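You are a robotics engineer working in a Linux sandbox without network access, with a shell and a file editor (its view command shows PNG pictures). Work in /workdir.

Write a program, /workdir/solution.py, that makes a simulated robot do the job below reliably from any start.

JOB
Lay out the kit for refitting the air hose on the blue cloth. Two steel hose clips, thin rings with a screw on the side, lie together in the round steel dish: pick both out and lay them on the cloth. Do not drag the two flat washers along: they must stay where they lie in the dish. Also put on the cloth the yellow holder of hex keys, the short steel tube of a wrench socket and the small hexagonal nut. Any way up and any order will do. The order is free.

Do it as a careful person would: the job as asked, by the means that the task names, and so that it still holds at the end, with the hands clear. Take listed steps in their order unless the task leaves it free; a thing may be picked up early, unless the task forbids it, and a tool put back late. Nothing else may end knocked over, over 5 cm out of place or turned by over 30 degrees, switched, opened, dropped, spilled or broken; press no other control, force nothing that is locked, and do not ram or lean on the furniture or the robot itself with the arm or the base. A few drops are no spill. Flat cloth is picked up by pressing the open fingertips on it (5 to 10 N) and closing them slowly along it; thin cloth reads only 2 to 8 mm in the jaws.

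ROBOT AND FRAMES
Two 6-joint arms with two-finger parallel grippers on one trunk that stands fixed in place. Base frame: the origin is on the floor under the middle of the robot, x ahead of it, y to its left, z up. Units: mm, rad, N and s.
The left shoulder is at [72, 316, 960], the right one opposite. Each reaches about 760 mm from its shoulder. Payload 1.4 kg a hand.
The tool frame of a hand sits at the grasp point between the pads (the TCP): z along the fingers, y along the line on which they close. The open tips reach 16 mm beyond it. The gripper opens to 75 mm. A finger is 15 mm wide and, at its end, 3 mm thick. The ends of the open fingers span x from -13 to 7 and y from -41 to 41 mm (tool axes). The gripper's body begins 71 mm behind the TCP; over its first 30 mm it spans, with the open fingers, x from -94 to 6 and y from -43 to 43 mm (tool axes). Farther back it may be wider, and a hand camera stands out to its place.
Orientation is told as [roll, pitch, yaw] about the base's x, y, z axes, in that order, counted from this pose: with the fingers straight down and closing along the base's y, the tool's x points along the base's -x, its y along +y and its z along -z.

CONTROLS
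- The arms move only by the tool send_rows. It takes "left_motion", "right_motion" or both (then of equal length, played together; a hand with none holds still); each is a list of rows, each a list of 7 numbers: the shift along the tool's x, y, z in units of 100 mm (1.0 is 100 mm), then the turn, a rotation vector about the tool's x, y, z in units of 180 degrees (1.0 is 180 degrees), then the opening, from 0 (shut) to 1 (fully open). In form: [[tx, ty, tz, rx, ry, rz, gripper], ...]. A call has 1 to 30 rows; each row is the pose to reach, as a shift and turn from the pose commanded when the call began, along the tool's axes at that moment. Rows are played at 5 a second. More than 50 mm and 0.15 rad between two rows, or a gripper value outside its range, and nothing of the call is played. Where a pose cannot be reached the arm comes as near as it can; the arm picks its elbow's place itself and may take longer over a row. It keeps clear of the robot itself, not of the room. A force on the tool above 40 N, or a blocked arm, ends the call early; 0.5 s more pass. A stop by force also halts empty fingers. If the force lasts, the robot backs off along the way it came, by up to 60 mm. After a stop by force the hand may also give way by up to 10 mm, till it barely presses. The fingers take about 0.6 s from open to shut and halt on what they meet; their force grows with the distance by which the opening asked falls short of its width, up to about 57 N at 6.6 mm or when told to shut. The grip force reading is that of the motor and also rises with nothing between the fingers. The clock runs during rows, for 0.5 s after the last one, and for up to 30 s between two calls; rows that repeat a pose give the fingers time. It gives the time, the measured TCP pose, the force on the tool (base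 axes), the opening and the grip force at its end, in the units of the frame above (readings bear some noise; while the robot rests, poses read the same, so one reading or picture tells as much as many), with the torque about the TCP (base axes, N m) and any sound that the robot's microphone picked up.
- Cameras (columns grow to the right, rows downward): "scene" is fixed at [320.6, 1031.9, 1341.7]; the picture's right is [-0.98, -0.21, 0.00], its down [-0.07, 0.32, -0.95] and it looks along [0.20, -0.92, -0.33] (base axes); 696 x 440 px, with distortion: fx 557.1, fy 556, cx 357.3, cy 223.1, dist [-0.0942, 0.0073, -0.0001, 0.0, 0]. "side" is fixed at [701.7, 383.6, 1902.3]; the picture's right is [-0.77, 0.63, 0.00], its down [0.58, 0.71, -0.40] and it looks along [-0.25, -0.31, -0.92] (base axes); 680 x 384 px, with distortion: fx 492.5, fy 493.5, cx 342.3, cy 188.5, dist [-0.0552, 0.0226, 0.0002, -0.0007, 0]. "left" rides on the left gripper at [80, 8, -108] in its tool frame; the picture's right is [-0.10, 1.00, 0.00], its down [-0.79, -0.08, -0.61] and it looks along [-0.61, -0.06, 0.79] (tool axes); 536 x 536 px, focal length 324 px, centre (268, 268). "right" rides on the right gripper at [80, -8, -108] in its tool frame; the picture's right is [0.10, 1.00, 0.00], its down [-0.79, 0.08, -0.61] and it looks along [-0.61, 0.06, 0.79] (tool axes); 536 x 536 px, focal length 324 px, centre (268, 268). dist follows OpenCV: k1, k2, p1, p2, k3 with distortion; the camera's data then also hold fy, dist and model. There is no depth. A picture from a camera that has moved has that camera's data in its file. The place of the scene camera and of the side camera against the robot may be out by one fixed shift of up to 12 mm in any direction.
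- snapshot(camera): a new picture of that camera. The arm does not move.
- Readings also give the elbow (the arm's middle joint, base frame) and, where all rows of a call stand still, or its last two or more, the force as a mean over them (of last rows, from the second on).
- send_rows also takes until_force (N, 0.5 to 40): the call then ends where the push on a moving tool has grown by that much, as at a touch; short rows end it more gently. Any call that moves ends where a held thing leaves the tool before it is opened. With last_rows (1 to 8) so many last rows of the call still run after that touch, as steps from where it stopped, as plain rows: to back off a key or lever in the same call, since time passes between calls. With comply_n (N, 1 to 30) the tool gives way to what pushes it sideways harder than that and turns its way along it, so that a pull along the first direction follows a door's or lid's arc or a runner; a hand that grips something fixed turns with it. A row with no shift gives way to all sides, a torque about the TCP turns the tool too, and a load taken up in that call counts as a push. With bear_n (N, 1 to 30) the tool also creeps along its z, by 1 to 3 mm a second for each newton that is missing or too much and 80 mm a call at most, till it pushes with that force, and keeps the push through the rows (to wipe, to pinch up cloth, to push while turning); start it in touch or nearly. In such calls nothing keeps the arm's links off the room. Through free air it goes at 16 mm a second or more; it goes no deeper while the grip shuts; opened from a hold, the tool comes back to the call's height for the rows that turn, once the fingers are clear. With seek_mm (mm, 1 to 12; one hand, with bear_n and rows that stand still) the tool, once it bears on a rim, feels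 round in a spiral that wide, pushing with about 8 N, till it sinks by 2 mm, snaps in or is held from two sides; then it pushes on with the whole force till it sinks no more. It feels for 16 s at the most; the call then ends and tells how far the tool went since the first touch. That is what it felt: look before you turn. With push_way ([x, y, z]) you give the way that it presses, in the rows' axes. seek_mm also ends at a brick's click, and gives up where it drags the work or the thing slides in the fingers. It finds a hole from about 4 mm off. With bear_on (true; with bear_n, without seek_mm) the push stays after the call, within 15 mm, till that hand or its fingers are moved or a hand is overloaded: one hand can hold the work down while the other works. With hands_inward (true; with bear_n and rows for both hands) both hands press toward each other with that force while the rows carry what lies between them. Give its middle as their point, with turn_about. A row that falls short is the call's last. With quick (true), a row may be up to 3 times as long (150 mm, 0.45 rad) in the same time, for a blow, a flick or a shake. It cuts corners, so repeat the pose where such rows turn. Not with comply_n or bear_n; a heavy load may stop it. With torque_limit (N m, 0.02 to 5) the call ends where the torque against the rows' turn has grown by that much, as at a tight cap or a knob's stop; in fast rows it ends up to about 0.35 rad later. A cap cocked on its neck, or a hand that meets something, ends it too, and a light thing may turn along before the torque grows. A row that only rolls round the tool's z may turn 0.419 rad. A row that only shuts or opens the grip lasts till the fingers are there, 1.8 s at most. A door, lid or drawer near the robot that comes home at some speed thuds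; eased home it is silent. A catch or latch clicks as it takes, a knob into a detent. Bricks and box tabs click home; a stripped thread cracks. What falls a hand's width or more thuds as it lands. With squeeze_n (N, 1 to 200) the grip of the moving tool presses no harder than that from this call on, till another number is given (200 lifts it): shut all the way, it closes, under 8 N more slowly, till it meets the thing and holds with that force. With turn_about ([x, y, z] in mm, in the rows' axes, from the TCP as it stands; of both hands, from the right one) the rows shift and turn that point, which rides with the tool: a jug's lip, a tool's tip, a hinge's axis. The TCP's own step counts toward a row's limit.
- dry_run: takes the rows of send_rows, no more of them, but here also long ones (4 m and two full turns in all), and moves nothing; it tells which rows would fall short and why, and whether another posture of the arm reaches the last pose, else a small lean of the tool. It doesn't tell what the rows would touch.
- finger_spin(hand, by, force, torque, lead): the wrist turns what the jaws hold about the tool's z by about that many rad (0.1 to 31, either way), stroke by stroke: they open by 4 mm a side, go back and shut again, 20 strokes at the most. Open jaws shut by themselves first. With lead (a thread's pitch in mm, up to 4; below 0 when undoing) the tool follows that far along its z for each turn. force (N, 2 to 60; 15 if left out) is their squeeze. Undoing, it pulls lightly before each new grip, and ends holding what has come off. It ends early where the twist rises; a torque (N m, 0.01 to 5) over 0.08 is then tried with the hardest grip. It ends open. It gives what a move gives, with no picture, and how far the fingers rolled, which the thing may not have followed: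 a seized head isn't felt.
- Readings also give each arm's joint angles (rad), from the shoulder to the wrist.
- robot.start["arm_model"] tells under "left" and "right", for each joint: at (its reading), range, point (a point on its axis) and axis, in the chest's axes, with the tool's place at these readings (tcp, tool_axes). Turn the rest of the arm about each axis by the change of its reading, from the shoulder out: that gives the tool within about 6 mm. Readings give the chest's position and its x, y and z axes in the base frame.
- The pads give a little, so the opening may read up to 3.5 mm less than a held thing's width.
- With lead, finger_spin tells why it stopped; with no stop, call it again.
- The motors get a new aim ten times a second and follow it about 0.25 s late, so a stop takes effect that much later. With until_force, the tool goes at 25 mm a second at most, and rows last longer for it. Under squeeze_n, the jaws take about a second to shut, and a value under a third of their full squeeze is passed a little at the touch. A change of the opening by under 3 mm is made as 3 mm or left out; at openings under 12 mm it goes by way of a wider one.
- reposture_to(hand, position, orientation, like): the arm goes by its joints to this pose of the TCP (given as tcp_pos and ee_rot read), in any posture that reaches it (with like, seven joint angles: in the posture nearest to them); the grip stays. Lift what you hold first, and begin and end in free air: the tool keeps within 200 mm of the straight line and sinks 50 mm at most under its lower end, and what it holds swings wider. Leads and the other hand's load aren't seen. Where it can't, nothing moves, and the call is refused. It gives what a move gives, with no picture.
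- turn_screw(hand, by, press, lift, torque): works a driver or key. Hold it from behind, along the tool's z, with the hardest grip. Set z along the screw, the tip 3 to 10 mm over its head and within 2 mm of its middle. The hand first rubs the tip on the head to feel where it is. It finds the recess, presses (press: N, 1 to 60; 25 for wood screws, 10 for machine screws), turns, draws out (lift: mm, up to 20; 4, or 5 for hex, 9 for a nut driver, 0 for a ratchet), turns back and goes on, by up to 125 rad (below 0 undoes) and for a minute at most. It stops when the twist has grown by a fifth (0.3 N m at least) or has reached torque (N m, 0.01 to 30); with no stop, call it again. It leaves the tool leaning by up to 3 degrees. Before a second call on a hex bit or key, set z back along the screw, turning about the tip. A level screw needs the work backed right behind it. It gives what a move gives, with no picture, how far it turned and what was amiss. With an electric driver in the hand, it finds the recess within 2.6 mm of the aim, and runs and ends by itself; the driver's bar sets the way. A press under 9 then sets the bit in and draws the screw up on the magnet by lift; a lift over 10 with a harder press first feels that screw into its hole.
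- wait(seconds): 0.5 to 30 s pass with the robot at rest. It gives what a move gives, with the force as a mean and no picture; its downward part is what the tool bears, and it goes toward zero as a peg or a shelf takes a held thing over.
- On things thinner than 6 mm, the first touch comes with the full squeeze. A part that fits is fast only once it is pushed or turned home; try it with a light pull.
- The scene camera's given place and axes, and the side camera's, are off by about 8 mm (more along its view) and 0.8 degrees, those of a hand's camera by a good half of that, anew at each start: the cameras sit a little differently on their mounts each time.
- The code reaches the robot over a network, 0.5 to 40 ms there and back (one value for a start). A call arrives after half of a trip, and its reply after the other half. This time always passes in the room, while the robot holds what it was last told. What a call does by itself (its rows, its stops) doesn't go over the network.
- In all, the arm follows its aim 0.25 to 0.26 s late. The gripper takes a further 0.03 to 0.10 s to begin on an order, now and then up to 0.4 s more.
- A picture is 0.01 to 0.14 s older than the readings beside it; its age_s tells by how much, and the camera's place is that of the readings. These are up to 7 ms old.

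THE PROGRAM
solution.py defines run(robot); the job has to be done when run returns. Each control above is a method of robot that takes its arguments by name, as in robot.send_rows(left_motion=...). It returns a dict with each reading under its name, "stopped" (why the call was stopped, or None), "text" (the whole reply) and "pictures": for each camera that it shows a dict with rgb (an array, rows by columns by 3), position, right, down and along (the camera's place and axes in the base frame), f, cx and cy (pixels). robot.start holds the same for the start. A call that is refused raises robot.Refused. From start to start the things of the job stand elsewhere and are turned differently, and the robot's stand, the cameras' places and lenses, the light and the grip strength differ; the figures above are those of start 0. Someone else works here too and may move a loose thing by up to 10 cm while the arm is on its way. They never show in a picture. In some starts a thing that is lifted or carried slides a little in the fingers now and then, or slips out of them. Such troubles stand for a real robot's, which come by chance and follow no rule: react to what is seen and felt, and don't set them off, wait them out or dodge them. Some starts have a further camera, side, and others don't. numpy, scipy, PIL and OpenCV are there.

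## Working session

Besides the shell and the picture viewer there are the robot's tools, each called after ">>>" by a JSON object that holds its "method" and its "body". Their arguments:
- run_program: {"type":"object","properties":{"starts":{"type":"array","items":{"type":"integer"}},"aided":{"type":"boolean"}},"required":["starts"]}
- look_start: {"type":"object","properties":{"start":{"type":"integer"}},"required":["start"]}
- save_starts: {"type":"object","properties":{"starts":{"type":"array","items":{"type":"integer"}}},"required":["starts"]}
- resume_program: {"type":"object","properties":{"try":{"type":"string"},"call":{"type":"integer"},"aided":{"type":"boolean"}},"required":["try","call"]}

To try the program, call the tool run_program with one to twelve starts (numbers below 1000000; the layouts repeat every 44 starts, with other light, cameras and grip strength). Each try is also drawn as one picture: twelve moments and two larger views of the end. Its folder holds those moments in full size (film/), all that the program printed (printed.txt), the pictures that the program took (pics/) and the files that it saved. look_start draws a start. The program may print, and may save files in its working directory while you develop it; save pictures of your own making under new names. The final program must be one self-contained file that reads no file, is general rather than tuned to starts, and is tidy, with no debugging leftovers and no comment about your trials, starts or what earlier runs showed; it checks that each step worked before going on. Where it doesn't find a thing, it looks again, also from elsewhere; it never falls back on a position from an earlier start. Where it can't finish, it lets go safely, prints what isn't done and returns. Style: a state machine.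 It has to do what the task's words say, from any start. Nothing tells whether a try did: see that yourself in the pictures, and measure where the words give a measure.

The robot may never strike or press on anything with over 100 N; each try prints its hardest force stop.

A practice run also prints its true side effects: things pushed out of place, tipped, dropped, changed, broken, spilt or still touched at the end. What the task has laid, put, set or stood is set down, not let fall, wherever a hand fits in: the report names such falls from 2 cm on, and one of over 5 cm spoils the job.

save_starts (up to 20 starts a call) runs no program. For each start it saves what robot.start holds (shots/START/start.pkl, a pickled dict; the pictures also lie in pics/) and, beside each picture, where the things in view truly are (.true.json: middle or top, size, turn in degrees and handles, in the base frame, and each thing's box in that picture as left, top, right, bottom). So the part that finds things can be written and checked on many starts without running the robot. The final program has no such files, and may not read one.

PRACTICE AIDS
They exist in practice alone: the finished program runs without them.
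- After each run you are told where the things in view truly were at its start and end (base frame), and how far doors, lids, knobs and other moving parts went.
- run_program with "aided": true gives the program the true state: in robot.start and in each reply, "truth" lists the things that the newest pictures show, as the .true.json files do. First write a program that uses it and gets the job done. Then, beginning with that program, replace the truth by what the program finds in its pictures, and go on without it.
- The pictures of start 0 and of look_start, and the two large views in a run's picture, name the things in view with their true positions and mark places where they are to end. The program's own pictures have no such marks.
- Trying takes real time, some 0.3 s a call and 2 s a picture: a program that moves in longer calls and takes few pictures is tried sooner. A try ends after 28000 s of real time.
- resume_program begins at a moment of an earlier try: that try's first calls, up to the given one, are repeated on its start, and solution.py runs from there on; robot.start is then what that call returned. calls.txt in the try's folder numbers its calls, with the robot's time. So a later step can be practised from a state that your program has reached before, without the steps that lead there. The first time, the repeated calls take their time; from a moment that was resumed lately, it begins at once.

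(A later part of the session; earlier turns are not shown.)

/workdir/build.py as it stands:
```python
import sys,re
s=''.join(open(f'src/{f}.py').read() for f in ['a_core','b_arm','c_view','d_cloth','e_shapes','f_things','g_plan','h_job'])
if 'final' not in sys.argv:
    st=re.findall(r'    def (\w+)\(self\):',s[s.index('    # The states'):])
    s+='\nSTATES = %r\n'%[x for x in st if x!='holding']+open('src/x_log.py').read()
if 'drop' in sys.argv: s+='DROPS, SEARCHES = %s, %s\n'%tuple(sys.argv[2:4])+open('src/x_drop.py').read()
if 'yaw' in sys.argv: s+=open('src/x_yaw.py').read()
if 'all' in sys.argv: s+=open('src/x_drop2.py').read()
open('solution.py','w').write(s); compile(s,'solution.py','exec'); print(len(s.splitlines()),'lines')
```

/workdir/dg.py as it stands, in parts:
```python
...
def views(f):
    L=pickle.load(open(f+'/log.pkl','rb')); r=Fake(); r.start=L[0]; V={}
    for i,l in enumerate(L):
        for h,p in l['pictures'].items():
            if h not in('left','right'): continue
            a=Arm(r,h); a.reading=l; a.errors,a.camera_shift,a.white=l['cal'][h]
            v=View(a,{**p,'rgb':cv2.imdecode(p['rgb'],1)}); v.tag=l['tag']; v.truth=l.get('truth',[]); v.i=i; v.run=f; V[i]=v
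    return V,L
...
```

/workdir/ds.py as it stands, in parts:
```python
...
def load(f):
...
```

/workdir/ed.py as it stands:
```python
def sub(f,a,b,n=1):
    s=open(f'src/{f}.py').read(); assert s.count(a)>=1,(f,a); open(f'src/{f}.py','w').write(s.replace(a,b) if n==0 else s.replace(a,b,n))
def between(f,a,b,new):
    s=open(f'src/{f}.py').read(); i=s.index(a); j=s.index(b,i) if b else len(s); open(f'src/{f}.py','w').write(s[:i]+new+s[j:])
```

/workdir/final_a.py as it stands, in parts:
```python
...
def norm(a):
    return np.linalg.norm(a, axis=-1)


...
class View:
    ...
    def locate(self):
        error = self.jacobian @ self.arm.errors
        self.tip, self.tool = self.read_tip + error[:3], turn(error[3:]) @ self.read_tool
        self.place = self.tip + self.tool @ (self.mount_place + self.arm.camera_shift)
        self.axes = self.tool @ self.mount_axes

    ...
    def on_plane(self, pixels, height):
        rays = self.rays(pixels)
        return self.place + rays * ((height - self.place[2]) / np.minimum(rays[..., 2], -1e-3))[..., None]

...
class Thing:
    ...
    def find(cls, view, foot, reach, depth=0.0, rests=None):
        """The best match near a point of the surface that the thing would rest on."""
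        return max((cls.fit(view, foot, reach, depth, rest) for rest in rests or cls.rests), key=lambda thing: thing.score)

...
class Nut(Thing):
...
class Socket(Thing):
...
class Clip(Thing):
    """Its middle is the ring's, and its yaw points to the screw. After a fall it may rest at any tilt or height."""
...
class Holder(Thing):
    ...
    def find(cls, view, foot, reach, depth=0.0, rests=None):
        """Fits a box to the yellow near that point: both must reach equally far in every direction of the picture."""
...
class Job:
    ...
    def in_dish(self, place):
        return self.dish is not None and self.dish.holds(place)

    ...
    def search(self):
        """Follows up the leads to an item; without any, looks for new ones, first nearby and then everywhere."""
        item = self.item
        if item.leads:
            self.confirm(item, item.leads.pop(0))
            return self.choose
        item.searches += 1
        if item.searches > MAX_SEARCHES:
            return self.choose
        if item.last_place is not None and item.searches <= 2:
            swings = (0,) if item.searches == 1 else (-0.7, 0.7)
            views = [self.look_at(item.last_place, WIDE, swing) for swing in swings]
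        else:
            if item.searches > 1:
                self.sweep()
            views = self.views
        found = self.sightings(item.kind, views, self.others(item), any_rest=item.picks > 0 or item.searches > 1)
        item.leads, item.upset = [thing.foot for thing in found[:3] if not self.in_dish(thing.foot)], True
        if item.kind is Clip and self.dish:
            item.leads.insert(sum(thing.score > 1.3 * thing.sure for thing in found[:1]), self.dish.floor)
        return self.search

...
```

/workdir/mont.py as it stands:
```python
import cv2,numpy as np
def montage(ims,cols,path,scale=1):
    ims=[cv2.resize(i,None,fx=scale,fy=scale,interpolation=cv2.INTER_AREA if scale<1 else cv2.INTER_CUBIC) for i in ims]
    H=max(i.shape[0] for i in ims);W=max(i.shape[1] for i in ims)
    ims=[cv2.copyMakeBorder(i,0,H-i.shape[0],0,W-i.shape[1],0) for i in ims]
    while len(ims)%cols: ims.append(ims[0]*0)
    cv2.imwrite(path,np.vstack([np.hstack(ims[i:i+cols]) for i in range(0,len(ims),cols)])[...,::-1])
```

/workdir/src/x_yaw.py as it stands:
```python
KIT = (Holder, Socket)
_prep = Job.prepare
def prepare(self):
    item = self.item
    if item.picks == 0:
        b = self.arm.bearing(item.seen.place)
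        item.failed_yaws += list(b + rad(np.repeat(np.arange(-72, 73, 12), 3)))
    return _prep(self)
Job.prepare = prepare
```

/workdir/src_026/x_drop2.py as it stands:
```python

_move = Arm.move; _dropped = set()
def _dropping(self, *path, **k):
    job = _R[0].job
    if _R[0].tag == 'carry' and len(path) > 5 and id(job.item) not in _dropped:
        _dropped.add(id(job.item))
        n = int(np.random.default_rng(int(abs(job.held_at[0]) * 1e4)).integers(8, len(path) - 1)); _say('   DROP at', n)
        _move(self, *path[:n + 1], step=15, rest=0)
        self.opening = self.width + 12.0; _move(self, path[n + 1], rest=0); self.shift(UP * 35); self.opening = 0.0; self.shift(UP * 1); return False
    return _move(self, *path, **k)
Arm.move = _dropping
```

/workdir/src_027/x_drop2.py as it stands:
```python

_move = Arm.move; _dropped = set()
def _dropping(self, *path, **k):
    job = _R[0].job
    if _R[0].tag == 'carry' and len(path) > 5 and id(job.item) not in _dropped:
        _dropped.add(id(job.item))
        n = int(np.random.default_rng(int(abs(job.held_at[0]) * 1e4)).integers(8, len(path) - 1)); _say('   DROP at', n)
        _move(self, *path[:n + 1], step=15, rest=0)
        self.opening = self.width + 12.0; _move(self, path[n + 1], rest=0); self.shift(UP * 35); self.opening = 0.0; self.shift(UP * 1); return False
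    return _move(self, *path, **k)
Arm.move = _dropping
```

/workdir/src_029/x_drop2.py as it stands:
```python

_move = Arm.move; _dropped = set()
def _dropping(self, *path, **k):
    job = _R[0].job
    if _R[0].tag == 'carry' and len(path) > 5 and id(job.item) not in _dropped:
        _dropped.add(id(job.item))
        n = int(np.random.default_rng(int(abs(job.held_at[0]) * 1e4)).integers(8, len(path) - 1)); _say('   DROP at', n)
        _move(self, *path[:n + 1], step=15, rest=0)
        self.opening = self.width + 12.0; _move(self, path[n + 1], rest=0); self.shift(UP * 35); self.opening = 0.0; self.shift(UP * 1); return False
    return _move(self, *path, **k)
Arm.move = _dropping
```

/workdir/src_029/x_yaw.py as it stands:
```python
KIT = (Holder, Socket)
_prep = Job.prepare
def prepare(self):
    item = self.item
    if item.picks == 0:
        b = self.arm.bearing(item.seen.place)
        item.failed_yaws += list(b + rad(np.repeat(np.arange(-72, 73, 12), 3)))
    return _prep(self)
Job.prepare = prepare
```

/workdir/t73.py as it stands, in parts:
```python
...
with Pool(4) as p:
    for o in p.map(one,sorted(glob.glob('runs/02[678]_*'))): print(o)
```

View /workdir/runs/031_start35557/film.png

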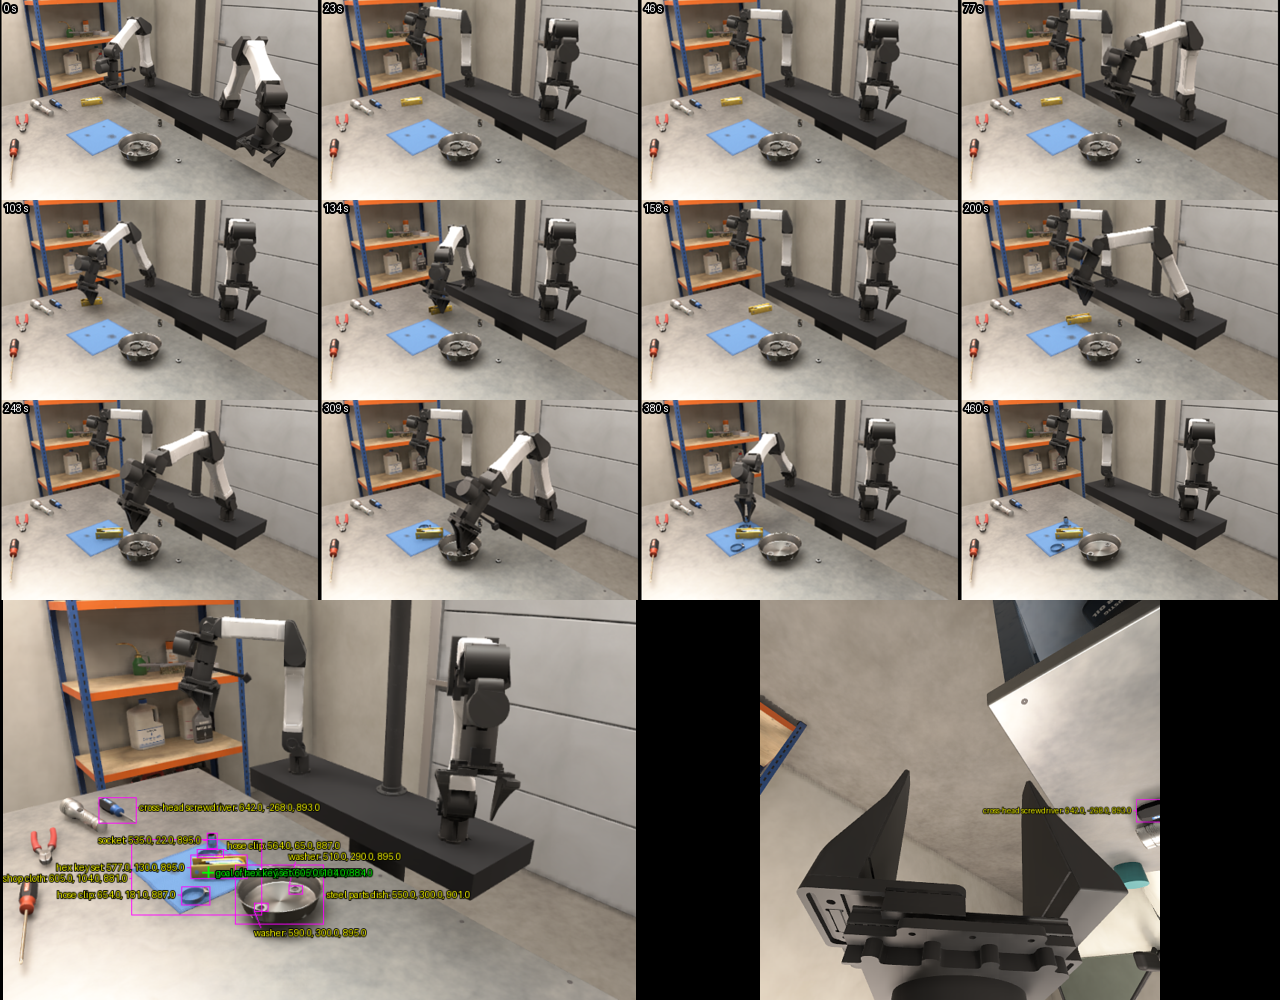

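View /workdir/runs/031_start203894/film.png

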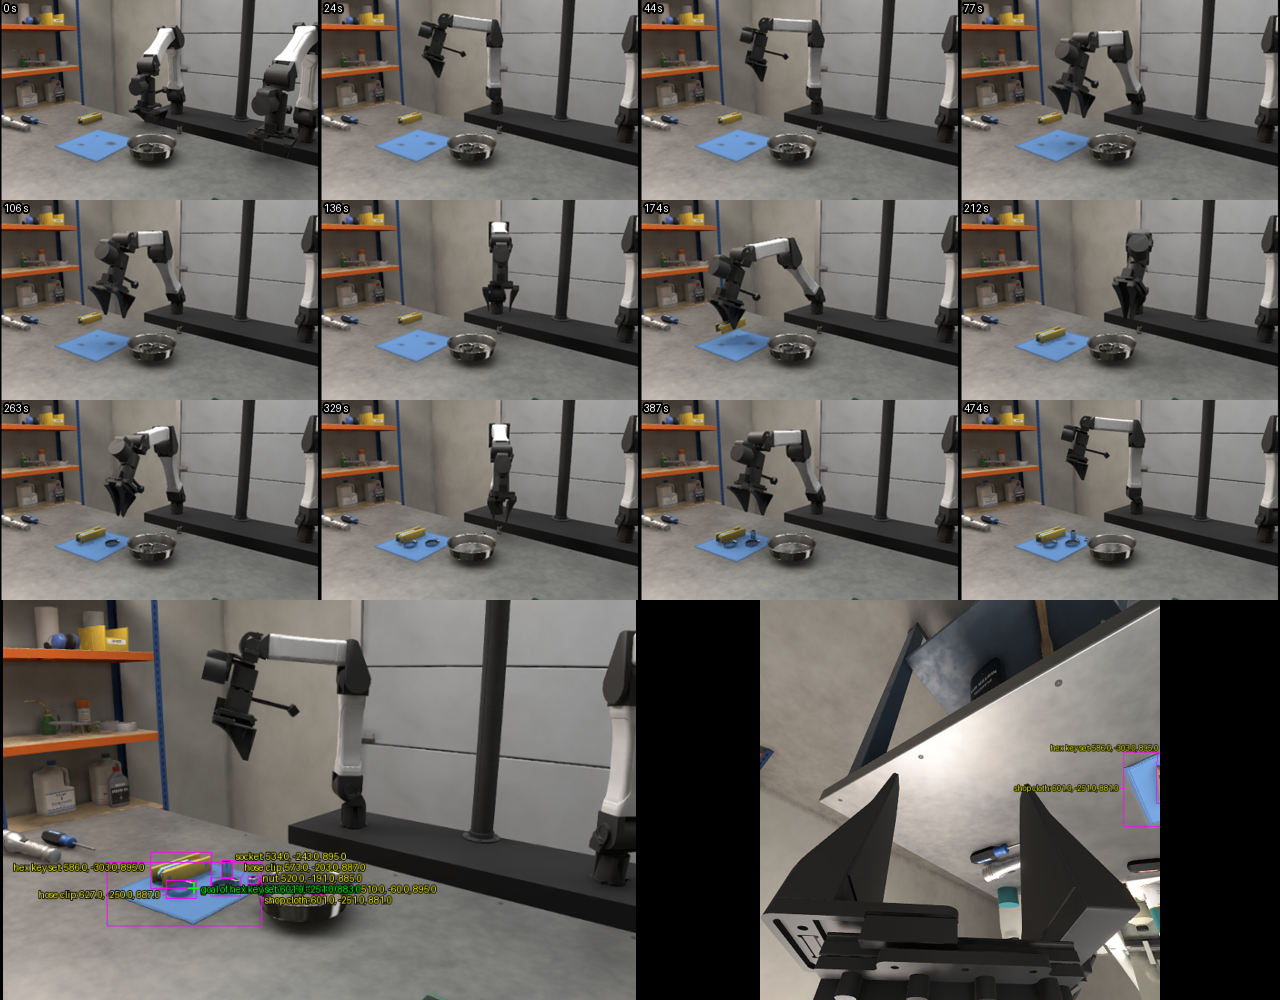

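```bash
cd /workdir && cat runs/031_start203894/pics/$(ls runs/031_start203894/pics | grep json | sed -n 30p); echo; cat > seq.py <<'E'
import sys,glob,re
# compact call pattern of a run: runs of short single-row moves (feeling down) show as F<n>, snapshots as s, other moves as m
for a in sys.argv[1:]:
    for d in sorted(glob.glob('runs/'+a)):
        t0=0; o=''
        for l in open(d+'/calls.txt'):
            w=l.split(); t=float(w[1]); dt=t-t0; t0=t
            o+='s' if w[3]=='snapshot' else 'R' if w[3]=='reposture_to' else '.' if dt<0.95 else 'm'
        o=re.sub(r'\.{5,}',lambda m:'F%d'%len(m.group()),o).replace('ms','L')
        o=re.sub(r'L{3,}',lambda m:'L%d '%len(m.group()),o)
        print(d[5:],o)
E
python3 seq.py '031_*' '028_start88'
```

```text
{"position": [410.1, -124.6, 1050.0], "right": [-0.4978, 0.8669, -0.0274], "down": [0.2895, 0.1958, 0.9369], "along": [0.8175, 0.4584, -0.3484], "f": 323.5, "cx": 268.0, "cy": 268.0, "age_s": 0.02}
031_start134654 mmmmL6 mL8 mL3 mLmL7 F13mmmmmF15mmmL5 F16mmmmF18mmmL5 F16mmmmmF15mmmLLmL3 F16mmmmF14mmmmL5 F16mLF15mmmmF16mmmL3 m
031_start197891 mmmmL6 mL8 mL3 mL8 F15mmmmF14mmmL5 F13mmmmF16mmmL5 F12mmmmF15mmmL5 mmL6 F15mmmmF14mmmL5 F16mmmmF16mmmLLmLm
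031_start203894 mmmmL6 mL8 mLLmL23 F15mmmmF14mmmL7 F12mLF12mmmmF15mmmL7 F14mmmmF11mmmL5 F13mLF15mmmmmF11mmmL5 F18mLmmL6 F16mmmmF13mmmL3 m
031_start21928 mmmmL6 mL8 mL3 mLmLLmLmLmL3 F12mmmmF14mmmL5 F14mmmmF17mmmL5 F13mmmmF15mmmL5 F16mmmmF15mmmL5 F17mLF16mmmmmF12mmmLLmLm
031_start23099 mmmmL6 mL8 mL3 mL8 F15mmmmF14mmmL5 F13mmmmF10mmmL5 F15mmmmF14mmmL5 F15mmmmF15mmmL5 F17mmmmF18mmmLLmLm
031_start35557 mmmmL6 mL8 mL3 mLmL4 mL3 F15mmmmF18mmmmLmLmL3 F15mmmmmmmL5 F19mmmmmF9mmmL5 F17mmmmF14mmmL5 F16mmmmF12mmmLLmL3 F15mmmmF18mmmmL5 F16mmmmmF14mmmL3 m
028_start88 mmmmL6 mL8 mL3 mLmL4 mL3 F16mmmmF7mmmmL5 F15mmmmF13mmmL5 F16mmmmF17mmmL5 F15mmmmF14mmmL5 F16mmmmF13mmmL3 m
```

```bash
cd /workdir && python3 build.py
```

```text
1659 lines
```

>>> {"method": "run_program", "body": {"starts": [203894], "aided": true}}

```text
start 203894: the program ran to its end; ended at 368 s after 315 calls; force stops 0; side effects: none; picture: runs/032_start203894/film.png
truly, at the start (base frame, mm): hose clip middle [550.0, -70.0, 900.0], turned -90.0 degrees; shop cloth middle [600.0, -250.0, 881.0], its own corners [[491.0, -162.0, 881.0], [513.0, -359.0, 881.0], [710.0, -339.0, 883.0], [689.0, -140.0, 881.0]], 100% lying open; hose clip middle [550.0, -28.0, 900.0], turned -90.0 degrees; nut middle [387.0, -133.0, 884.0], turned 153.0 degrees; socket middle [345.0, -89.0, 894.0], turned -74.0 degrees; hex key set middle [469.0, -466.0, 894.0], turned -176.0 degrees; washer middle [590.0, -50.0, 895.0], turned -90.0 degrees; washer middle [510.0, -60.0, 895.0], turned -90.0 degrees; steel parts dish middle [550.0, -50.0, 901.0], turned -90.0 degrees; data key middle [681.0, 250.0, 907.0], slid to -0.0 (shut 0.0, open 2.0); erase key middle [711.0, 233.0, 907.0], slid to -0.0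 (shut 0.0, open 2.0); read key middle [711.0, 267.0, 907.0], slid to -0.0 (shut 0.0, open 2.0); fault code reader middle [723.0, 250.0, 891.0], turned -90.0 degrees
truly, at the end (base frame, mm): hose clip middle [555.0, -207.0, 887.0], turned -74.0 degrees; shop cloth middle [600.0, -250.0, 881.0], its own corners [[492.0, -162.0, 881.0], [512.0, -359.0, 881.0], [709.0, -339.0, 883.0], [690.0, -141.0, 881.0]], 100% lying open; hose clip middle [620.0, -230.0, 887.0], turned -96.0 degrees; nut middle [520.0, -183.0, 885.0], turned 92.0 degrees; socket middle [532.0, -261.0, 895.0], turned -175.0 degrees; hex key set middle [585.0, -303.0, 895.0], turned -180.0 degrees; washer middle [590.0, -50.0, 895.0], turned -90.0 degrees; washer middle [510.0, -60.0, 895.0], turned -90.0 degrees
truly, parts that move: data key slides from 0 (shut) to 2 (open) mm: -0 at the start, -0 to -0 on the way, -0 at the end; erase key slides from 0 (shut) to 2 (open) mm: -0 at the start, -0 to -0 on the way, -0 at the end; read key slides from 0 (shut) to 2 (open) mm: -0 at the start, -0 to -0 on the way, -0 at the end
```

```bash
cd /workdir && python3 build.py final && cmp solution.py final_a.py; python3 tr.py '032_*'; sed -n 1,60p runs/032_start203894/trace.txt | cut -c1-220
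```

```text
1584 lines
032_start203894 FIND_CLOTH[4] c(603,-255) FIND_DISH[38] 
  Holder/r[51] p1.9 tra-Ho.88[57] RETREAT[57] 
  Holder/r[61] p3.0 d f2 w35.5 f1 c(602,-255) 
  Clip/r[106] p5.9 d f-1 w3.8 f1 c(602,-256) 
  Clip/r[151] p5.4 d f-1 w3.5 f0 c(603,-256) 
  Socket/r[199] p4.8 d f-4 d f0 w16.0 f0 c(602,-256) 
  Nut/r[266] p6.1 d f-4 w15.0 f1 c(602,-255) 
  fin[312] t=362.0
[0] == start   t=0.0
[4] == find_cloth   t=7.8
[38]    cloth [ 602.6 -254.7    0.1] [(array([-4.3,  1.5, -0.2]), array([-0.5,  0.3, -0.7, -1.9, -0.8,  0.6]), array([ 5.9,  4.3, -1.6])), (array([2.5, 0.6, 2.7]), array([-0.3,  0.7, -1.2,  1.8, -0. , -2.3]), array([ 4.5
[38] == find_dish  left t=50.4
[38]    sightings Dish s0.66 [554.4 -49.5 880. ] y0; Dish s0.23 [735.8 266.9 880. ] y0; Dish s0.23 [929.  377.5 880. ] y0; Dish s0.24 [949.6  82.8 880. ] y0
[41]    sightings Washer s0.62 [510.  -63.5 897.6] y0; Washer s0.43 [589.  -53.9 897.6] y0; Washer s0.28 [549.8 -20.4 897.6] y0; Washer s0.24 [568.4 -61.6 897.6] y0
[41]    dish True Dish s0.61 [550.8 -52.8 883.6] y0
[41]    sightings Clip s0.40 [553.5 -32.  897.6] y0; Clip s0.35 [553.7 -73.4 897.6] y0
[41] == choose  right t=64.8
[41] == search Holder right t=64.8
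[41]    sightings Holder s0.70 [ 469.  -471.2  880. ] y3
[41] == search Holder right t=64.8
[43]    recognise True Holder s0.79 [ 471.  -472.3  880. ] y183
[43] == choose Holder right t=69.0
[43] == search Clip right t=69.0
[45]    sightings Washer s0.64 [511.4 -63.1 896.4] y0; Washer s0.41 [591.3 -53.9 896.4] y0; Washer s0.34 [575.3 -64.6 896.4] y0; Washer s0.29 [563.5 -80.4 896.4] y0
[45]    dish True Dish s0.55 [553.6 -52.7 882.4] y0
[45]    recognise True Clip s0.38 [555.8 -73.2 896.4] y180
[45] == choose Clip right t=72.7
[45] == search Clip right t=72.7
[47]    sightings Washer s0.67 [511.6 -63.6 896.4] y0; Washer s0.43 [591.5 -54.3 896.4] y0; Washer s0.32 [575.9 -65.4 896.4] y0; Washer s0.31 [561.4 -79.5 896.4] y0
[47]    dish True Dish s0.57 [554.  -53.2 882.4] y0
[47]    recognise True Clip s0.40 [556.4 -31.5 896.4] y180
[47] == choose Clip right t=73.9
[47] == search Socket right t=73.9
[47]    sightings Socket s0.53 [346.4 -90.4 880. ] y0; Socket s0.29 [347.6 -72.5 880. ] y0; Socket s0.24 [ 390.7 -131.7  880. ] y0; Socket s0.17 [ 385.8 -115.9  880. ] y0
[47] == search Socket right t=73.9
[49]    recognise True Socket s0.42 [348.6 -87.1 880. ] y0
[49] == choose Socket right t=78.2
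[49] == search Nut right t=78.2
[49]    sightings Nut s0.66 [ 390.5 -133.2  880. ] y32; Nut s0.30 [ 553.2 -310.7  882. ] y10; Nut s0.33 [305.8 -54.3 880. ] y-5; Nut s0.25 [340.9 379.4 880. ] y50
[49] == search Nut right t=78.2
[51]    recognise True Nut s0.57 [ 391.3 -134.4  880. ] y32
[51] == choose Nut right t=84.7
[51] == prepare Holder right t=84.7
[53]    recognise True Holder s0.81 [ 470.8 -472.7  880. ] y183
[53]    plan 1.9  out [0. 0. 0.] grip [0. 0. 0.] [363.2  26.    0. ] spot [ 587.4 -306.4  882.    -0.7   26.     0. ]
[53] == approach Holder right t=89.4
[55]    track True Holder s0.88 [ 472.5 -471.7  879.3] y3 miss [ 25.6   0.9 -91.4]
[55] == hover Holder right t=92.3
[57]    track False Holder s0.88 [ 499.7 -423.1  878.9] y183 miss [  0.2   1.4 -53.2]
[57] == retreat Holder right t=94.4
[59] == choose Holder right t=98.0
[59] == search Holder right t=98.0
[61]    recognise True Holder s0.80 [ 497.7 -425.   880. ] y3
[61] == choose Holder right t=99.8
[61] == prepare Holder right t=99.8
[63]    recognise True Holder s0.80 [ 497.3 -425.3  880. ] y3
[63]    plan 3.0  out [0. 0. 0.] grip [0. 0. 0.] [ 3. 26.  0.] spot [ 587.4 -306.4  882.    -0.7   26.     0. ]
[63] == approach Holder right t=102.5
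[65]    track True Holder s0.86 [ 498.5 -426.1  879.9] y3 miss [ 24.9  -1.6 -89.7]
[65] == hover Holder right t=105.2
[67]    track True Holder s0.87 [ 498.3 -424.1  879.8] y3 miss [  1.7   4.5 -53.4]
[67] == descend Holder right t=107.2
[81]    feel True at [ 0.1 -0.3  1.5]
[81]    after touch miss [-1.7  0.1  0. ]
[81] == grip Holder right t=117.9
[83]    width 35.5 pose [ 494.8 -424.3  883.6    3.    26.6   -0. ] stopped None
[83] == lift Holder right t=122.8
[84]    width 35.5 pose [ 487.3 -421.7  897.2    3.    24.3    0.9] stopped None
```

```bash
cd /workdir && cat > pv.py <<'E'
import sys,glob,cv2,json,numpy as np
from mont import montage
d='runs/'+sys.argv[1]; a,b=int(sys.argv[2]),int(sys.argv[3]); ims=[]
for f in sorted(glob.glob(d+'/pics/*.png')):
    n=int(f.split('/')[-1][:3])
    if a<=n<=b and ('left' in f or 'right' in f):
        j=json.load(open(f[:-3]+'json')); p=np.array(j['position']); r=np.array(j['along'])*0.9-np.array(j['down'])*0.35
        print(f[-13:-4].strip('/'),np.round(p+r*(880-p[2])/r[2])[:2],end='; ')
        im=cv2.imread(f)[:360,60:480,::-1].copy(); cv2.putText(im,str(n),(4,22),0,0.8,(255,255,0),2); ims.append(im)
if len(sys.argv)>4: montage(ims,int(sys.argv[4]),'mine/m.png',min(1.0,3.6/int(sys.argv[4])))
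E
python3 pv.py 031_start203894 39 96 7
```

```text
039_right [ 606. -250.]; 043_left [ 527. -172.]; 046_left [ 501. -142.]; 050_right [563. -43.]; 053_right [ 475. -468.]; 055_right [576. -38.]; 058_right [ 576. -216.]; 060_right [ 572. -220.]; 063_right [ 572. -213.]; 065_right [ 575. -215.]; 068_right [584. -54.]; 070_right [563. -17.]; 073_right [578. -33.]; 075_right [571. -37.]; 078_right [ 574. -217.]; 080_right [ 576. -220.]; 083_right [ 570. -214.]; 085_right [ 571. -218.]; 088_right [586. -55.]; 090_right [562. -17.]; 092_right [577. -35.]; 095_right [347. -87.]; 
```

View /workdir/mine/m.png

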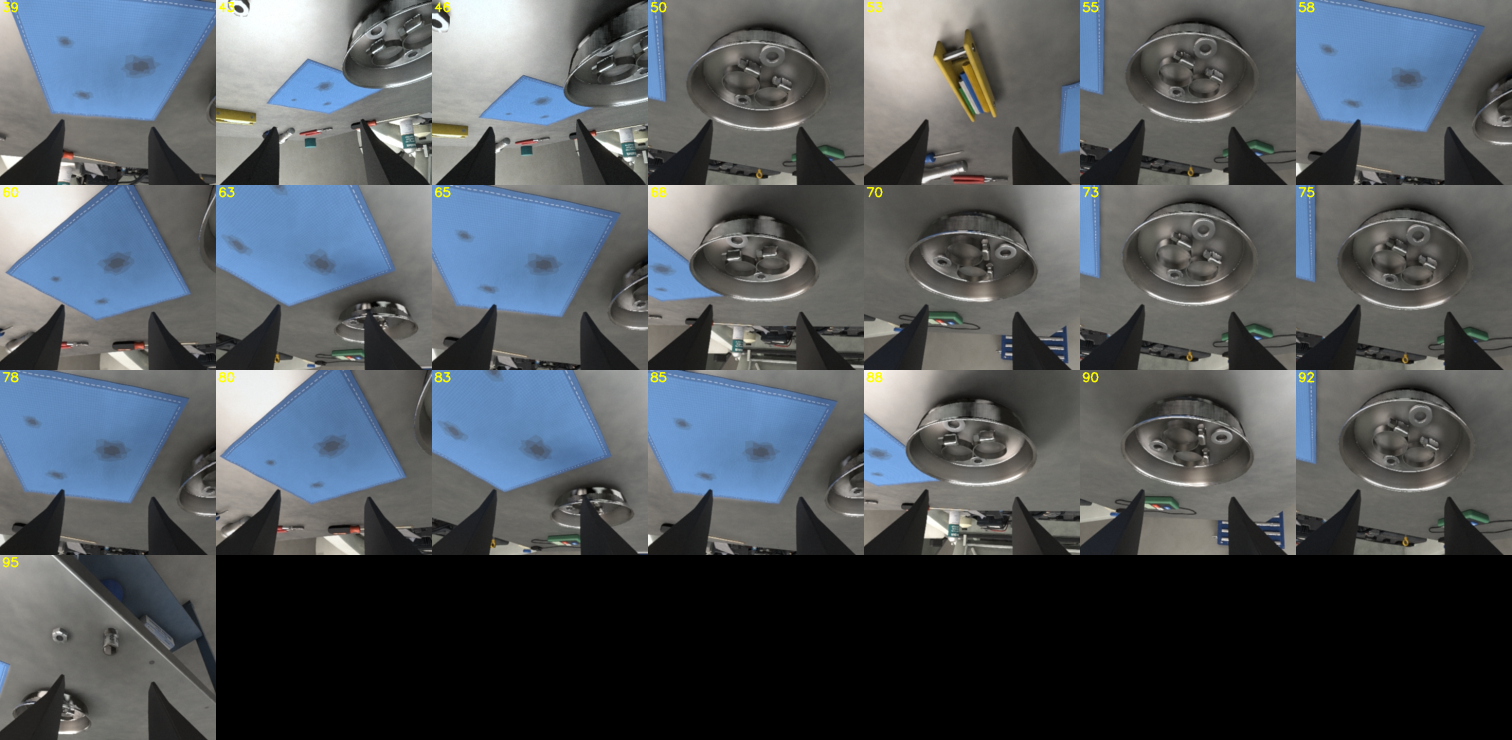

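```bash
cd /workdir && cat > t75.py <<'E'
from dg import *
from multiprocessing import Pool
def one(f):
    V,L=views(f); out=[]
    T={t['name']:np.array(t['centre']) for l in L[:45] for t in l.get('truth',[])}
    c=T['shop cloth']; last=[l for l in L if l['tag']=='find_dish'][0]
    vs=[v for v in V.values() if v.tag=='find_cloth'][12:]
    for v in vs: v.arm.errors,v.arm.camera_shift,v.arm.white=last['cal'][v.arm.side]; v.locate()
    vs=sorted(vs,key=lambda v:norm(v.place-c))[:2]
    for K in (Nut,Socket,Clip):
        for rests in ((K.rests[:1],None) if K is not Clip else (K.rests[:1],)):
            best=0
            for v in vs:
                feet=[v.on_plane(p,882.) for p in v.spots]; feet=[p for p in feet if np.abs(p-c)[:2].max()<78]
                for p in feet+[c+[-47,-60,1],c+[-25,30,1]]:
                    best=max(best,K.find(v,p,22,rests=rests).score)
            out.append(best)
    return f[5:],np.round(out,2).tolist(),int(norm(vs[0].place-c))
with Pool(4) as p:
    print('nut nut-any socket socket-any clip; sure',Nut.sure,Socket.sure,Clip.sure)
    for o in p.map(one,sorted(glob.glob('runs/02[678]_*')+glob.glob('runs/032_*')+glob.glob('runs/020_*'))): print(*o)
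E
timeout 570 python3 t75.py
```

```text
nut nut-any socket socket-any clip; sure 0.32 0.24 0.3
020_start28 [0.25, 0.25, 0.12, 0.12, 0.15] 252
020_start31 [0.22, 0.22, 0.13, 0.13, 0.14] 246
020_start34 [0.23, 0.23, 0.08, 0.08, 0.12] 253
020_start38 [0.25, 0.25, 0.14, 0.14, 0.15] 255
020_start40 [0.26, 0.26, 0.14, 0.14, 0.15] 251
020_start41 [0.22, 0.22, 0.11, 0.12, 0.12] 254
020_start42 [0.27, 0.27, 0.15, 0.15, 0.18] 247
020_start43 [0.21, 0.21, 0.11, 0.11, 0.12] 242
026_start56 [0.21, 0.21, 0.09, 0.09, 0.1] 251
026_start63 [0.18, 0.18, 0.11, 0.11, 0.09] 237
026_start70 [0.21, 0.21, 0.13, 0.13, 0.13] 251
027_start56 [0.18, 0.18, 0.13, 0.13, 0.11] 251
027_start61 [0.26, 0.26, 0.13, 0.13, 0.15] 258
027_start65 [0.25, 0.25, 0.13, 0.13, 0.16] 237
027_start68 [0.21, 0.21, 0.12, 0.12, 0.12] 250
027_start74 [0.2, 0.2, 0.09, 0.1, 0.13] 244
027_start81 [0.24, 0.24, 0.11, 0.13, 0.12] 245
027_start83 [0.23, 0.23, 0.09, 0.09, 0.1] 253
027_start85 [0.2, 0.2, 0.11, 0.14, 0.12] 248
028_start81 [0.23, 0.23, 0.12, 0.12, 0.11] 246
028_start88 [0.2, 0.2, 0.09, 0.09, 0.12] 252
028_start89 [0.21, 0.21, 0.11, 0.11, 0.12] 252
028_start90 [0.22, 0.22, 0.12, 0.12, 0.14] 256
028_start91 [0.21, 0.21, 0.13, 0.13, 0.12] 239
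028_start92 [0.25, 0.25, 0.1, 0.11, 0.15] 241
032_start203894 [0.27, 0.27, 0.16, 0.16, 0.17] 248
```

```bash
cd /workdir && cat > e4.py <<'E'
from ed import *
sub('h_job','''        item.leads, item.upset = [thing.foot for thing in found[:3] if not self.in_dish(thing.foot)], True
''','''        found = [thing for thing in found[:3] if not self.in_dish(thing.foot)]
        item.leads, item.upset = [thing.foot for thing in found], True
''')
E
python3 e4.py && python3 build.py final && cp solution.py final_b.py && diff final_a.py final_b.py
```

```text
1585 lines
1422c1422,1423
<         item.leads, item.upset = [thing.foot for thing in found[:3] if not self.in_dish(thing.foot)], True
---
>         found = [thing for thing in found[:3] if not self.in_dish(thing.foot)]
>         item.leads, item.upset = [thing.foot for thing in found], True
```

>>> {"method": "run_program", "body": {"starts": [74678,179359,192071,154565,113691,168281]}}

```text
start 74678: the program ran to its end; ended at 431 s after 334 calls; force stops 0; side effects: none; picture: runs/033_start74678/film.png
truly, at the start (base frame, mm): hose clip middle [550.0, 180.0, 900.0], turned -90.0 degrees; shop cloth middle [600.0, 0.0, 881.0], its own corners [[491.0, 88.0, 881.0], [513.0, -109.0, 881.0], [710.0, -89.0, 883.0], [689.0, 110.0, 881.0]], 100% lying open; hose clip middle [550.0, 222.0, 900.0], turned -90.0 degrees; nut middle [466.0, 64.0, 884.0], turned -54.0 degrees; socket middle [450.0, -68.0, 894.0], turned -27.0 degrees; hex key set middle [626.0, -160.0, 894.0], turned 1.0 degrees; washer middle [590.0, 200.0, 895.0], turned -90.0 degrees; washer middle [510.0, 190.0, 895.0], turned -90.0 degrees; steel parts dish middle [550.0, 200.0, 901.0], turned -90.0 degrees; cross-head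 screwdriver middle [642.0, -368.0, 893.0], turned -82.0 degrees; lid middle [530.0, -320.0, 537.0], turned -80.0 degrees; torch middle [720.0, -380.0, 902.0], turned -78.0 degrees
truly, at the end (base frame, mm): hose clip middle [550.0, 42.0, 887.0], turned -117.0 degrees; shop cloth middle [602.0, 0.0, 881.0], its own corners [[492.0, 85.0, 881.0], [515.0, -109.0, 881.0], [712.0, -87.0, 883.0], [689.0, 111.0, 881.0]], 100% lying open; hose clip middle [626.0, 61.0, 887.0], turned -112.0 degrees; nut middle [584.0, 8.0, 885.0], turned -44.0 degrees; socket middle [524.0, -13.0, 895.0], turned 6.0 degrees; hex key set middle [578.0, -43.0, 895.0], turned 25.0 degrees; washer middle [590.0, 200.0, 895.0], turned -90.0 degrees; washer middle [510.0, 190.0, 895.0], turned -90.0 degrees; cross-head screwdriver middle [642.0, -368.0, 893.0], turned -82.0 degrees; steel parts dish middle [550.0, 200.0, 901.0], turned -90.0 degrees; data key middle [681.0, 500.0, 907.0], slid to -0.0 (shut 0.0, open 2.0)
truly, parts that move: data key slides from 0 (shut) to 2 (open) mm: -0 at the start, -0 to -0 on the way, -0 at the end; erase key slides from 0 (shut) to 2 (open) mm: -0 at the start, -0 to -0 on the way, -0 at the end; read key slides from 0 (shut) to 2 (open) mm: -0 at the start, -0 to -0 on the way, -0 at the end

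start 179359: the program ran to its end; ended at 428 s after 349 calls; force stops 0; side effects: none; picture: runs/033_start179359/film.png
truly, at the start (base frame, mm): hose clip middle [550.0, -20.0, 900.0], turned -90.0 degrees; shop cloth middle [600.0, -200.0, 881.0], its own corners [[491.0, -112.0, 881.0], [513.0, -309.0, 881.0], [710.0, -289.0, 883.0], [689.0, -90.0, 881.0]], 100% lying open; hose clip middle [550.0, 22.0, 900.0], turned -90.0 degrees; nut middle [414.0, 28.0, 884.0], turned 170.0 degrees; socket middle [388.0, -182.0, 894.0], turned 152.0 degrees; hex key set middle [460.0, -411.0, 894.0], turned 31.0 degrees; washer middle [590.0, 0.0, 895.0], turned -90.0 degrees; washer middle [510.0, -10.0, 895.0], turned -90.0 degrees; steel parts dish middle [550.0, 0.0, 901.0], turned -90.0 degrees; data key middle [681.0, 300.0, 907.0], slid to -0.0 (shut 0.0, open 2.0); erase key middle [711.0, 283.0, 907.0], slid to -0.0 (shut 0.0, open 2.0); read key middle [711.0, 317.0, 907.0], slid to -0.0 (shut 0.0, open 2.0); fault code reader middle [723.0, 300.0, 891.0], turned -90.0 degrees
truly, at the end (base frame, mm): hose clip middle [576.0, -155.0, 887.0], turned -59.0 degrees; shop cloth middle [601.0, -200.0, 881.0], its own corners [[492.0, -112.0, 881.0], [512.0, -309.0, 881.0], [710.0, -289.0, 883.0], [690.0, -91.0, 881.0]], 100% lying open; hose clip middle [641.0, -172.0, 887.0], turned -107.0 degrees; nut middle [523.0, -138.0, 885.0], turned 125.0 degrees; socket middle [532.0, -198.0, 895.0], turned 131.0 degrees; hex key set middle [577.0, -255.0, 895.0], turned 8.0 degrees; washer middle [590.0, 0.0, 895.0], turned -90.0 degrees; washer middle [510.0, -10.0, 895.0], turned -90.0 degrees; cross-head screwdriver middle [642.0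, -568.0, 893.0], turned -82.0 degrees
truly, parts that move: data key slides from 0 (shut) to 2 (open) mm: -0 at the start, -0 to -0 on the way, -0 at the end; erase key slides from 0 (shut) to 2 (open) mm: -0 at the start, -0 to -0 on the way, -0 at the end; read key slides from 0 (shut) to 2 (open) mm: -0 at the start, -0 to -0 on the way, -0 at the end

start 192071: the program ran to its end; ended at 356 s after 302 calls; force stops 0; side effects: none; picture: runs/033_start192071/film.png
truly, at the start (base frame, mm): hose clip middle [550.0, 280.0, 900.0], turned -90.0 degrees; shop cloth middle [600.0, 100.0, 881.0], its own corners [[491.0, 188.0, 881.0], [513.0, -9.0, 881.0], [710.0, 11.0, 883.0], [689.0, 210.0, 881.0]], 100% lying open; hose clip middle [550.0, 322.0, 900.0], turned -90.0 degrees; nut middle [385.0, 192.0, 884.0], turned 129.0 degrees; socket middle [395.0, 26.0, 894.0], turned 165.0 degrees; hex key set middle [623.0, -106.0, 894.0], turned 132.0 degrees; washer middle [590.0, 300.0, 895.0], turned -90.0 degrees; washer middle [510.0, 290.0, 895.0], turned -90.0 degrees; cross-head screwdriver middle [642.0, -268.0, 893.0], turned -82.0 degrees; steel parts dish middle [550.0, 300.0, 901.0], turned -90.0 degrees; data key middle [681.0, 600.0, 907.0], slid to -0.0 (shut 0.0, open 2.0); lid middle [530.0, -220.0, 537.0], turned -80.0 degrees; torch middle [720.0, -280.0, 902.0], turned -78.0 degrees; erase key middle [711.0, 583.0, 907.0], slid to -0.0 (shut 0.0, open 2.0); read key middle [711.0, 617.0, 907.0], slid to -0.0 (shut 0.0, open 2.0); fault code reader middle [723.0, 600.0, 891.0], turned -90.0 degrees
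truly, at the end (base frame, mm): hose clip middle [551.0, 135.0, 887.0], turned -113.0 degrees; shop cloth middle [600.0, 100.0, 881.0], its own corners [[491.0, 187.0, 881.0], [512.0, -9.0, 881.0], [710.0, 11.0, 883.0], [689.0, 210.0, 881.0]], 100% lying open; hose clip middle [617.0, 150.0, 887.0], turned -127.0 degrees; nut middle [517.0, 168.0, 885.0], turned 135.0 degrees; socket middle [526.0, 78.0, 895.0], turned -180.0 degrees; hex key set middle [574.0, 49.0, 895.0], turned -148.0 degrees; washer middle [590.0, 300.0, 895.0], turned -90.0 degrees; washer middle [510.0, 290.0, 895.0], turned -90.0 degrees; steel parts dish middle [550.0, 300.0, 901.0], turned -90.0 degrees
truly, parts that move: data key slides from 0 (shut) to 2 (open) mm: -0 at the start, -0 to -0 on the way, -0 at the end; erase key slides from 0 (shut) to 2 (open) mm: -0 at the start, -0 to -0 on the way, -0 at the end; read key slides from 0 (shut) to 2 (open) mm: -0 at the start, -0 to -0 on the way, -0 at the end

start 154565: the program ran to its end; ended at 353 s after 301 calls; force stops 0; side effects: none; picture: runs/033_start154565/film.png
truly, at the start (base frame, mm): hose clip middle [550.0, 30.0, 900.0], turned -90.0 degrees; shop cloth middle [600.0, -150.0, 881.0], its own corners [[491.0, -62.0, 881.0], [513.0, -259.0, 881.0], [710.0, -239.0, 883.0], [689.0, -40.0, 881.0]], 100% lying open; hose clip middle [550.0, 72.0, 900.0], turned -90.0 degrees; nut middle [361.0, 89.0, 884.0], turned -152.0 degrees; socket middle [449.0, -9.0, 894.0], turned 86.0 degrees; hex key set middle [454.0, -377.0, 894.0], turned -111.0 degrees; washer middle [590.0, 50.0, 895.0], turned -90.0 degrees; washer middle [510.0, 40.0, 895.0], turned -90.0 degrees; steel parts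 dish middle [550.0, 50.0, 901.0], turned -90.0 degrees; data key middle [681.0, 350.0, 907.0], slid to -0.0 (shut 0.0, open 2.0); erase key middle [711.0, 333.0, 907.0], slid to -0.0 (shut 0.0, open 2.0); fault code reader middle [723.0, 350.0, 891.0], turned -90.0 degrees; read key middle [711.0, 367.0, 907.0], slid to -0.0 (shut 0.0, open 2.0)
truly, at the end (base frame, mm): hose clip middle [557.0, -108.0, 887.0], turned -69.0 degrees; shop cloth middle [601.0, -150.0, 881.0], its own corners [[493.0, -62.0, 881.0], [514.0, -259.0, 881.0], [711.0, -238.0, 883.0], [690.0, -40.0, 881.0]], 100% lying open; hose clip middle [624.0, -119.0, 887.0], turned -107.0 degrees; nut middle [519.0, -82.0, 885.0], turned 161.0 degrees; socket middle [527.0, -158.0, 895.0], turned 78.0 degrees; hex key set middle [585.0, -204.0, 895.0], turned -169.0 degrees; washer middle [590.0, 50.0, 895.0], turned -90.0 degrees; washer middle [510.0, 40.0, 895.0], turned -90.0 degrees; cross-head screwdriver middle [642.0, -518.0, 893.0], turned -82.0 degrees
truly, parts that move: data key slides from 0 (shut) to 2 (open) mm: -0 at the start, -0 to -0 on the way, -0 at the end; erase key slides from 0 (shut) to 2 (open) mm: -0 at the start, -0 to -0 on the way, -0 at the end; read key slides from 0 (shut) to 2 (open) mm: -0 at the start, -0 to -0 on the way, -0 at the end

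start 113691: the program ran to its end; ended at 493 s after 378 calls; force stops 0; side effects: none; picture: runs/033_start113691/film.png
truly, at the start (base frame, mm): hose clip middle [600.0, 230.0, 900.0], turned -90.0 degrees; shop cloth middle [650.0, 50.0, 881.0], its own corners [[541.0, 138.0, 881.0], [563.0, -59.0, 881.0], [760.0, -39.0, 883.0], [739.0, 160.0, 881.0]], 100% lying open; hose clip middle [600.0, 272.0, 900.0], turned -90.0 degrees; nut middle [416.0, 217.0, 884.0], turned 98.0 degrees; socket middle [465.0, 160.0, 894.0], turned 147.0 degrees; hex key set middle [702.0, -183.0, 894.0], turned 4.0 degrees; washer middle [640.0, 250.0, 895.0], turned -90.0 degrees; washer middle [560.0, 240.0, 895.0], turned -90.0 degrees; steel parts dish middle [600.0, 250.0, 901.0], turned -90.0 degrees; cross-head screwdriver middle [692.0, -318.0, 893.0], turned -82.0 degrees; lid middle [580.0, -270.0, 537.0], turned -80.0 degrees
truly, at the end (base frame, mm): hose clip middle [648.0, 94.0, 887.0], turned -27.0 degrees; shop cloth middle [650.0, 50.0, 881.0], its own corners [[541.0, 136.0, 881.0], [563.0, -59.0, 881.0], [760.0, -39.0, 883.0], [738.0, 160.0, 881.0]], 100% lying open; hose clip middle [593.0, 90.0, 887.0], turned -38.0 degrees; nut middle [566.0, 121.0, 885.0], turned 85.0 degrees; socket middle [572.0, 23.0, 895.0], turned 139.0 degrees; hex key set middle [634.0, 2.0, 895.0], turned 27.0 degrees; washer middle [640.0, 250.0, 895.0], turned -90.0 degrees; washer middle [560.0, 240.0, 895.0], turned -90.0 degrees; steel parts dish middle [600.0, 250.0, 901.0], turned -90.0 degrees
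truly, parts that move: data key slides from 0 (shut) to 2 (open) mm: -0 at the start, -0 to -0 on the way, -0 at the end; erase key slides from 0 (shut) to 2 (open) mm: -0 at the start, -0 to -0 on the way, -0 at the end; read key slides from 0 (shut) to 2 (open) mm: -0 at the start, -0 to -0 on the way, -0 at the end

start 168281: the program ran to its end; ended at 500 s after 404 calls; force stops 0; side effects: none; picture: runs/033_start168281/film.png
truly, at the start (base frame, mm): hose clip middle [550.0, 80.0, 900.0], turned -90.0 degrees; shop cloth middle [600.0, -100.0, 881.0], its own corners [[491.0, -12.0, 881.0], [513.0, -209.0, 881.0], [710.0, -189.0, 883.0], [689.0, 10.0, 881.0]], 100% lying open; hose clip middle [550.0, 122.0, 900.0], turned -90.0 degrees; nut middle [475.0, 221.0, 884.0], turned 21.0 degrees; socket middle [408.0, 32.0, 894.0], turned -34.0 degrees; hex key set middle [491.0, -309.0, 894.0], turned -154.0 degrees; washer middle [590.0, 100.0, 895.0], turned -90.0 degrees; washer middle [510.0, 90.0, 895.0], turned -90.0 degrees; steel parts dish middle [550.0, 100.0, 901.0], turned -90.0 degrees; data key middle [681.0, 400.0, 907.0], slid to -0.0 (shut 0.0, open 2.0); cross-head screwdriver middle [642.0, -468.0, 893.0], turned -82.0 degrees; erase key middle [711.0, 383.0, 907.0], slid to -0.0 (shut 0.0, open 2.0); lid middle [530.0, -420.0, 537.0], turned -80.0 degrees; fault code reader middle [723.0, 400.0, 891.0], turned -90.0 degrees; read key middle [711.0, 417.0, 907.0], slid to -0.0 (shut 0.0, open 2.0)
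truly, at the end (base frame, mm): hose clip middle [543.0, -61.0, 887.0], turned -96.0 degrees; shop cloth middle [602.0, -100.0, 881.0], its own corners [[493.0, -13.0, 881.0], [515.0, -209.0, 881.0], [713.0, -187.0, 883.0], [689.0, 11.0, 881.0]], 100% lying open; hose clip middle [605.0, -63.0, 887.0], turned -137.0 degrees; nut middle [517.0, -31.0, 885.0], turned 70.0 degrees; socket middle [525.0, -118.0, 895.0], turned -98.0 degrees; hex key set middle [584.0, -148.0, 895.0], turned -165.0 degrees; washer middle [590.0, 100.0, 895.0], turned -90.0 degrees; washer middle [510.0, 90.0, 895.0], turned -90.0 degrees; cross-head screwdriver middle [642.0, -468.0, 893.0], turned -82.0 degrees
truly, parts that move: data key slides from 0 (shut) to 2 (open) mm: -0 at the start, -0 to -0 on the way, -0 at the end; erase key slides from 0 (shut) to 2 (open) mm: -0 at the start, -0 to -0 on the way, -0 at the end; read key slides from 0 (shut) to 2 (open) mm: -0 at the start, -0 to -0 on the way, -0 at the end
```

```bash
cd /workdir && python3 seq.py '033_*'; for d in runs/033_*; do echo "$d: printed=[$(cat $d/printed.txt)]"; done; cat > ends.py <<'E'
import sys,glob,cv2,numpy as np
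from mont import montage
ims=[]
for d in sorted(glob.glob('runs/'+sys.argv[1])):
    im=cv2.imread(d+'/film.png')[400:600,960:1280,::-1]; im=cv2.resize(im,None,fx=1.5,fy=1.5,interpolation=cv2.INTER_CUBIC)
    fs=sorted(glob.glob(d+'/film/*')); 
    full=[f for f in fs if f.endswith(('png','jpg'))]
    im=cv2.imread(full[11])[:,:,::-1].copy(); im=cv2.resize(im,(500,316),interpolation=cv2.INTER_AREA)
    cv2.putText(im,d[14:],(4,22),0,0.7,(255,255,0),2); ims.append(im)
montage(ims,3,'mine/m.png',1.0)
E
ls runs/033_start74678/film; python3 ends.py '033_*'
```

```text
033_start113691 mmmmL6 mL8 mL3 mLmL7 mL3 mmL4 F11mmmmF8mmmmL7 F12mmmmmF17mmmL5 F15mmmmF16mmmL18 F16mmmmF16mmmL5 F15mmmmF18mmmL5 F14mmmmF14mmmL3 m
033_start154565 mmmmL6 mL8 mL3 mLmL4 mL3 F13mmmmF14mmmL5 F12mmmmF16mmmL5 F14mmmmF17mmmL5 F14mLF15mmmmF10mmmL5 F16mmmmF15mmmLLmLm
033_start168281 mmmmL6 mL8 mL3 mLmL4 mL3 F14mmmmF13mmmLLmL3 F16mmmmF16mmmmLLmL3 F14mmmmF13mmmmL5 F21mmmmF15mmmL5 F15mmmmF16mmmLLmL3 F16mmmmF18mmmmLmL4 F17mmmmF16mmmmLLmLm
033_start179359 mmmmL6 mL8 mL3 mL4 mLmL3 F14mmmmF12mmmL5 F13mmmmF19mmmL5 F16mmmmmmL9 F13mmmmF16mmmL5 F14mLF16mmmmF14mmmL5 F16mmmmF13mmmLLmL3 m
033_start192071 mmmmL6 mL8 mL3 mLmL4 mL3 F13mmmmF11mmmmL5 F16mmmmF13mmmL5 F17mmmmF8mmmL5 F15mmmmF16mmmL5 F18mLF15mmmmF15mmmL3 m
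033_start74678 mmmmL6 mL8 mL3 mLmLLmLLmL7 mL7 mLmL3 F14mmmmF15mmmLLmL3 F17mmmmF11mmmL5 F15mmmmF12mmmLLmLLmmLmL3 F15mmmmF17mmmL5 F16mmmmF16mmmL3 m
runs/033_start113691: printed=[]
runs/033_start154565: printed=[]
runs/033_start168281: printed=[]
runs/033_start179359: printed=[]
runs/033_start192071: printed=[]
runs/033_start74678: printed=[]
00_0s.png
01_24s.png
02_40s.png
03_68s.png
04_98s.png
05_125s.png
06_160s.png
07_199s.png
08_250s.png
09_313s.png
10_368s.png
11_431s.png
```

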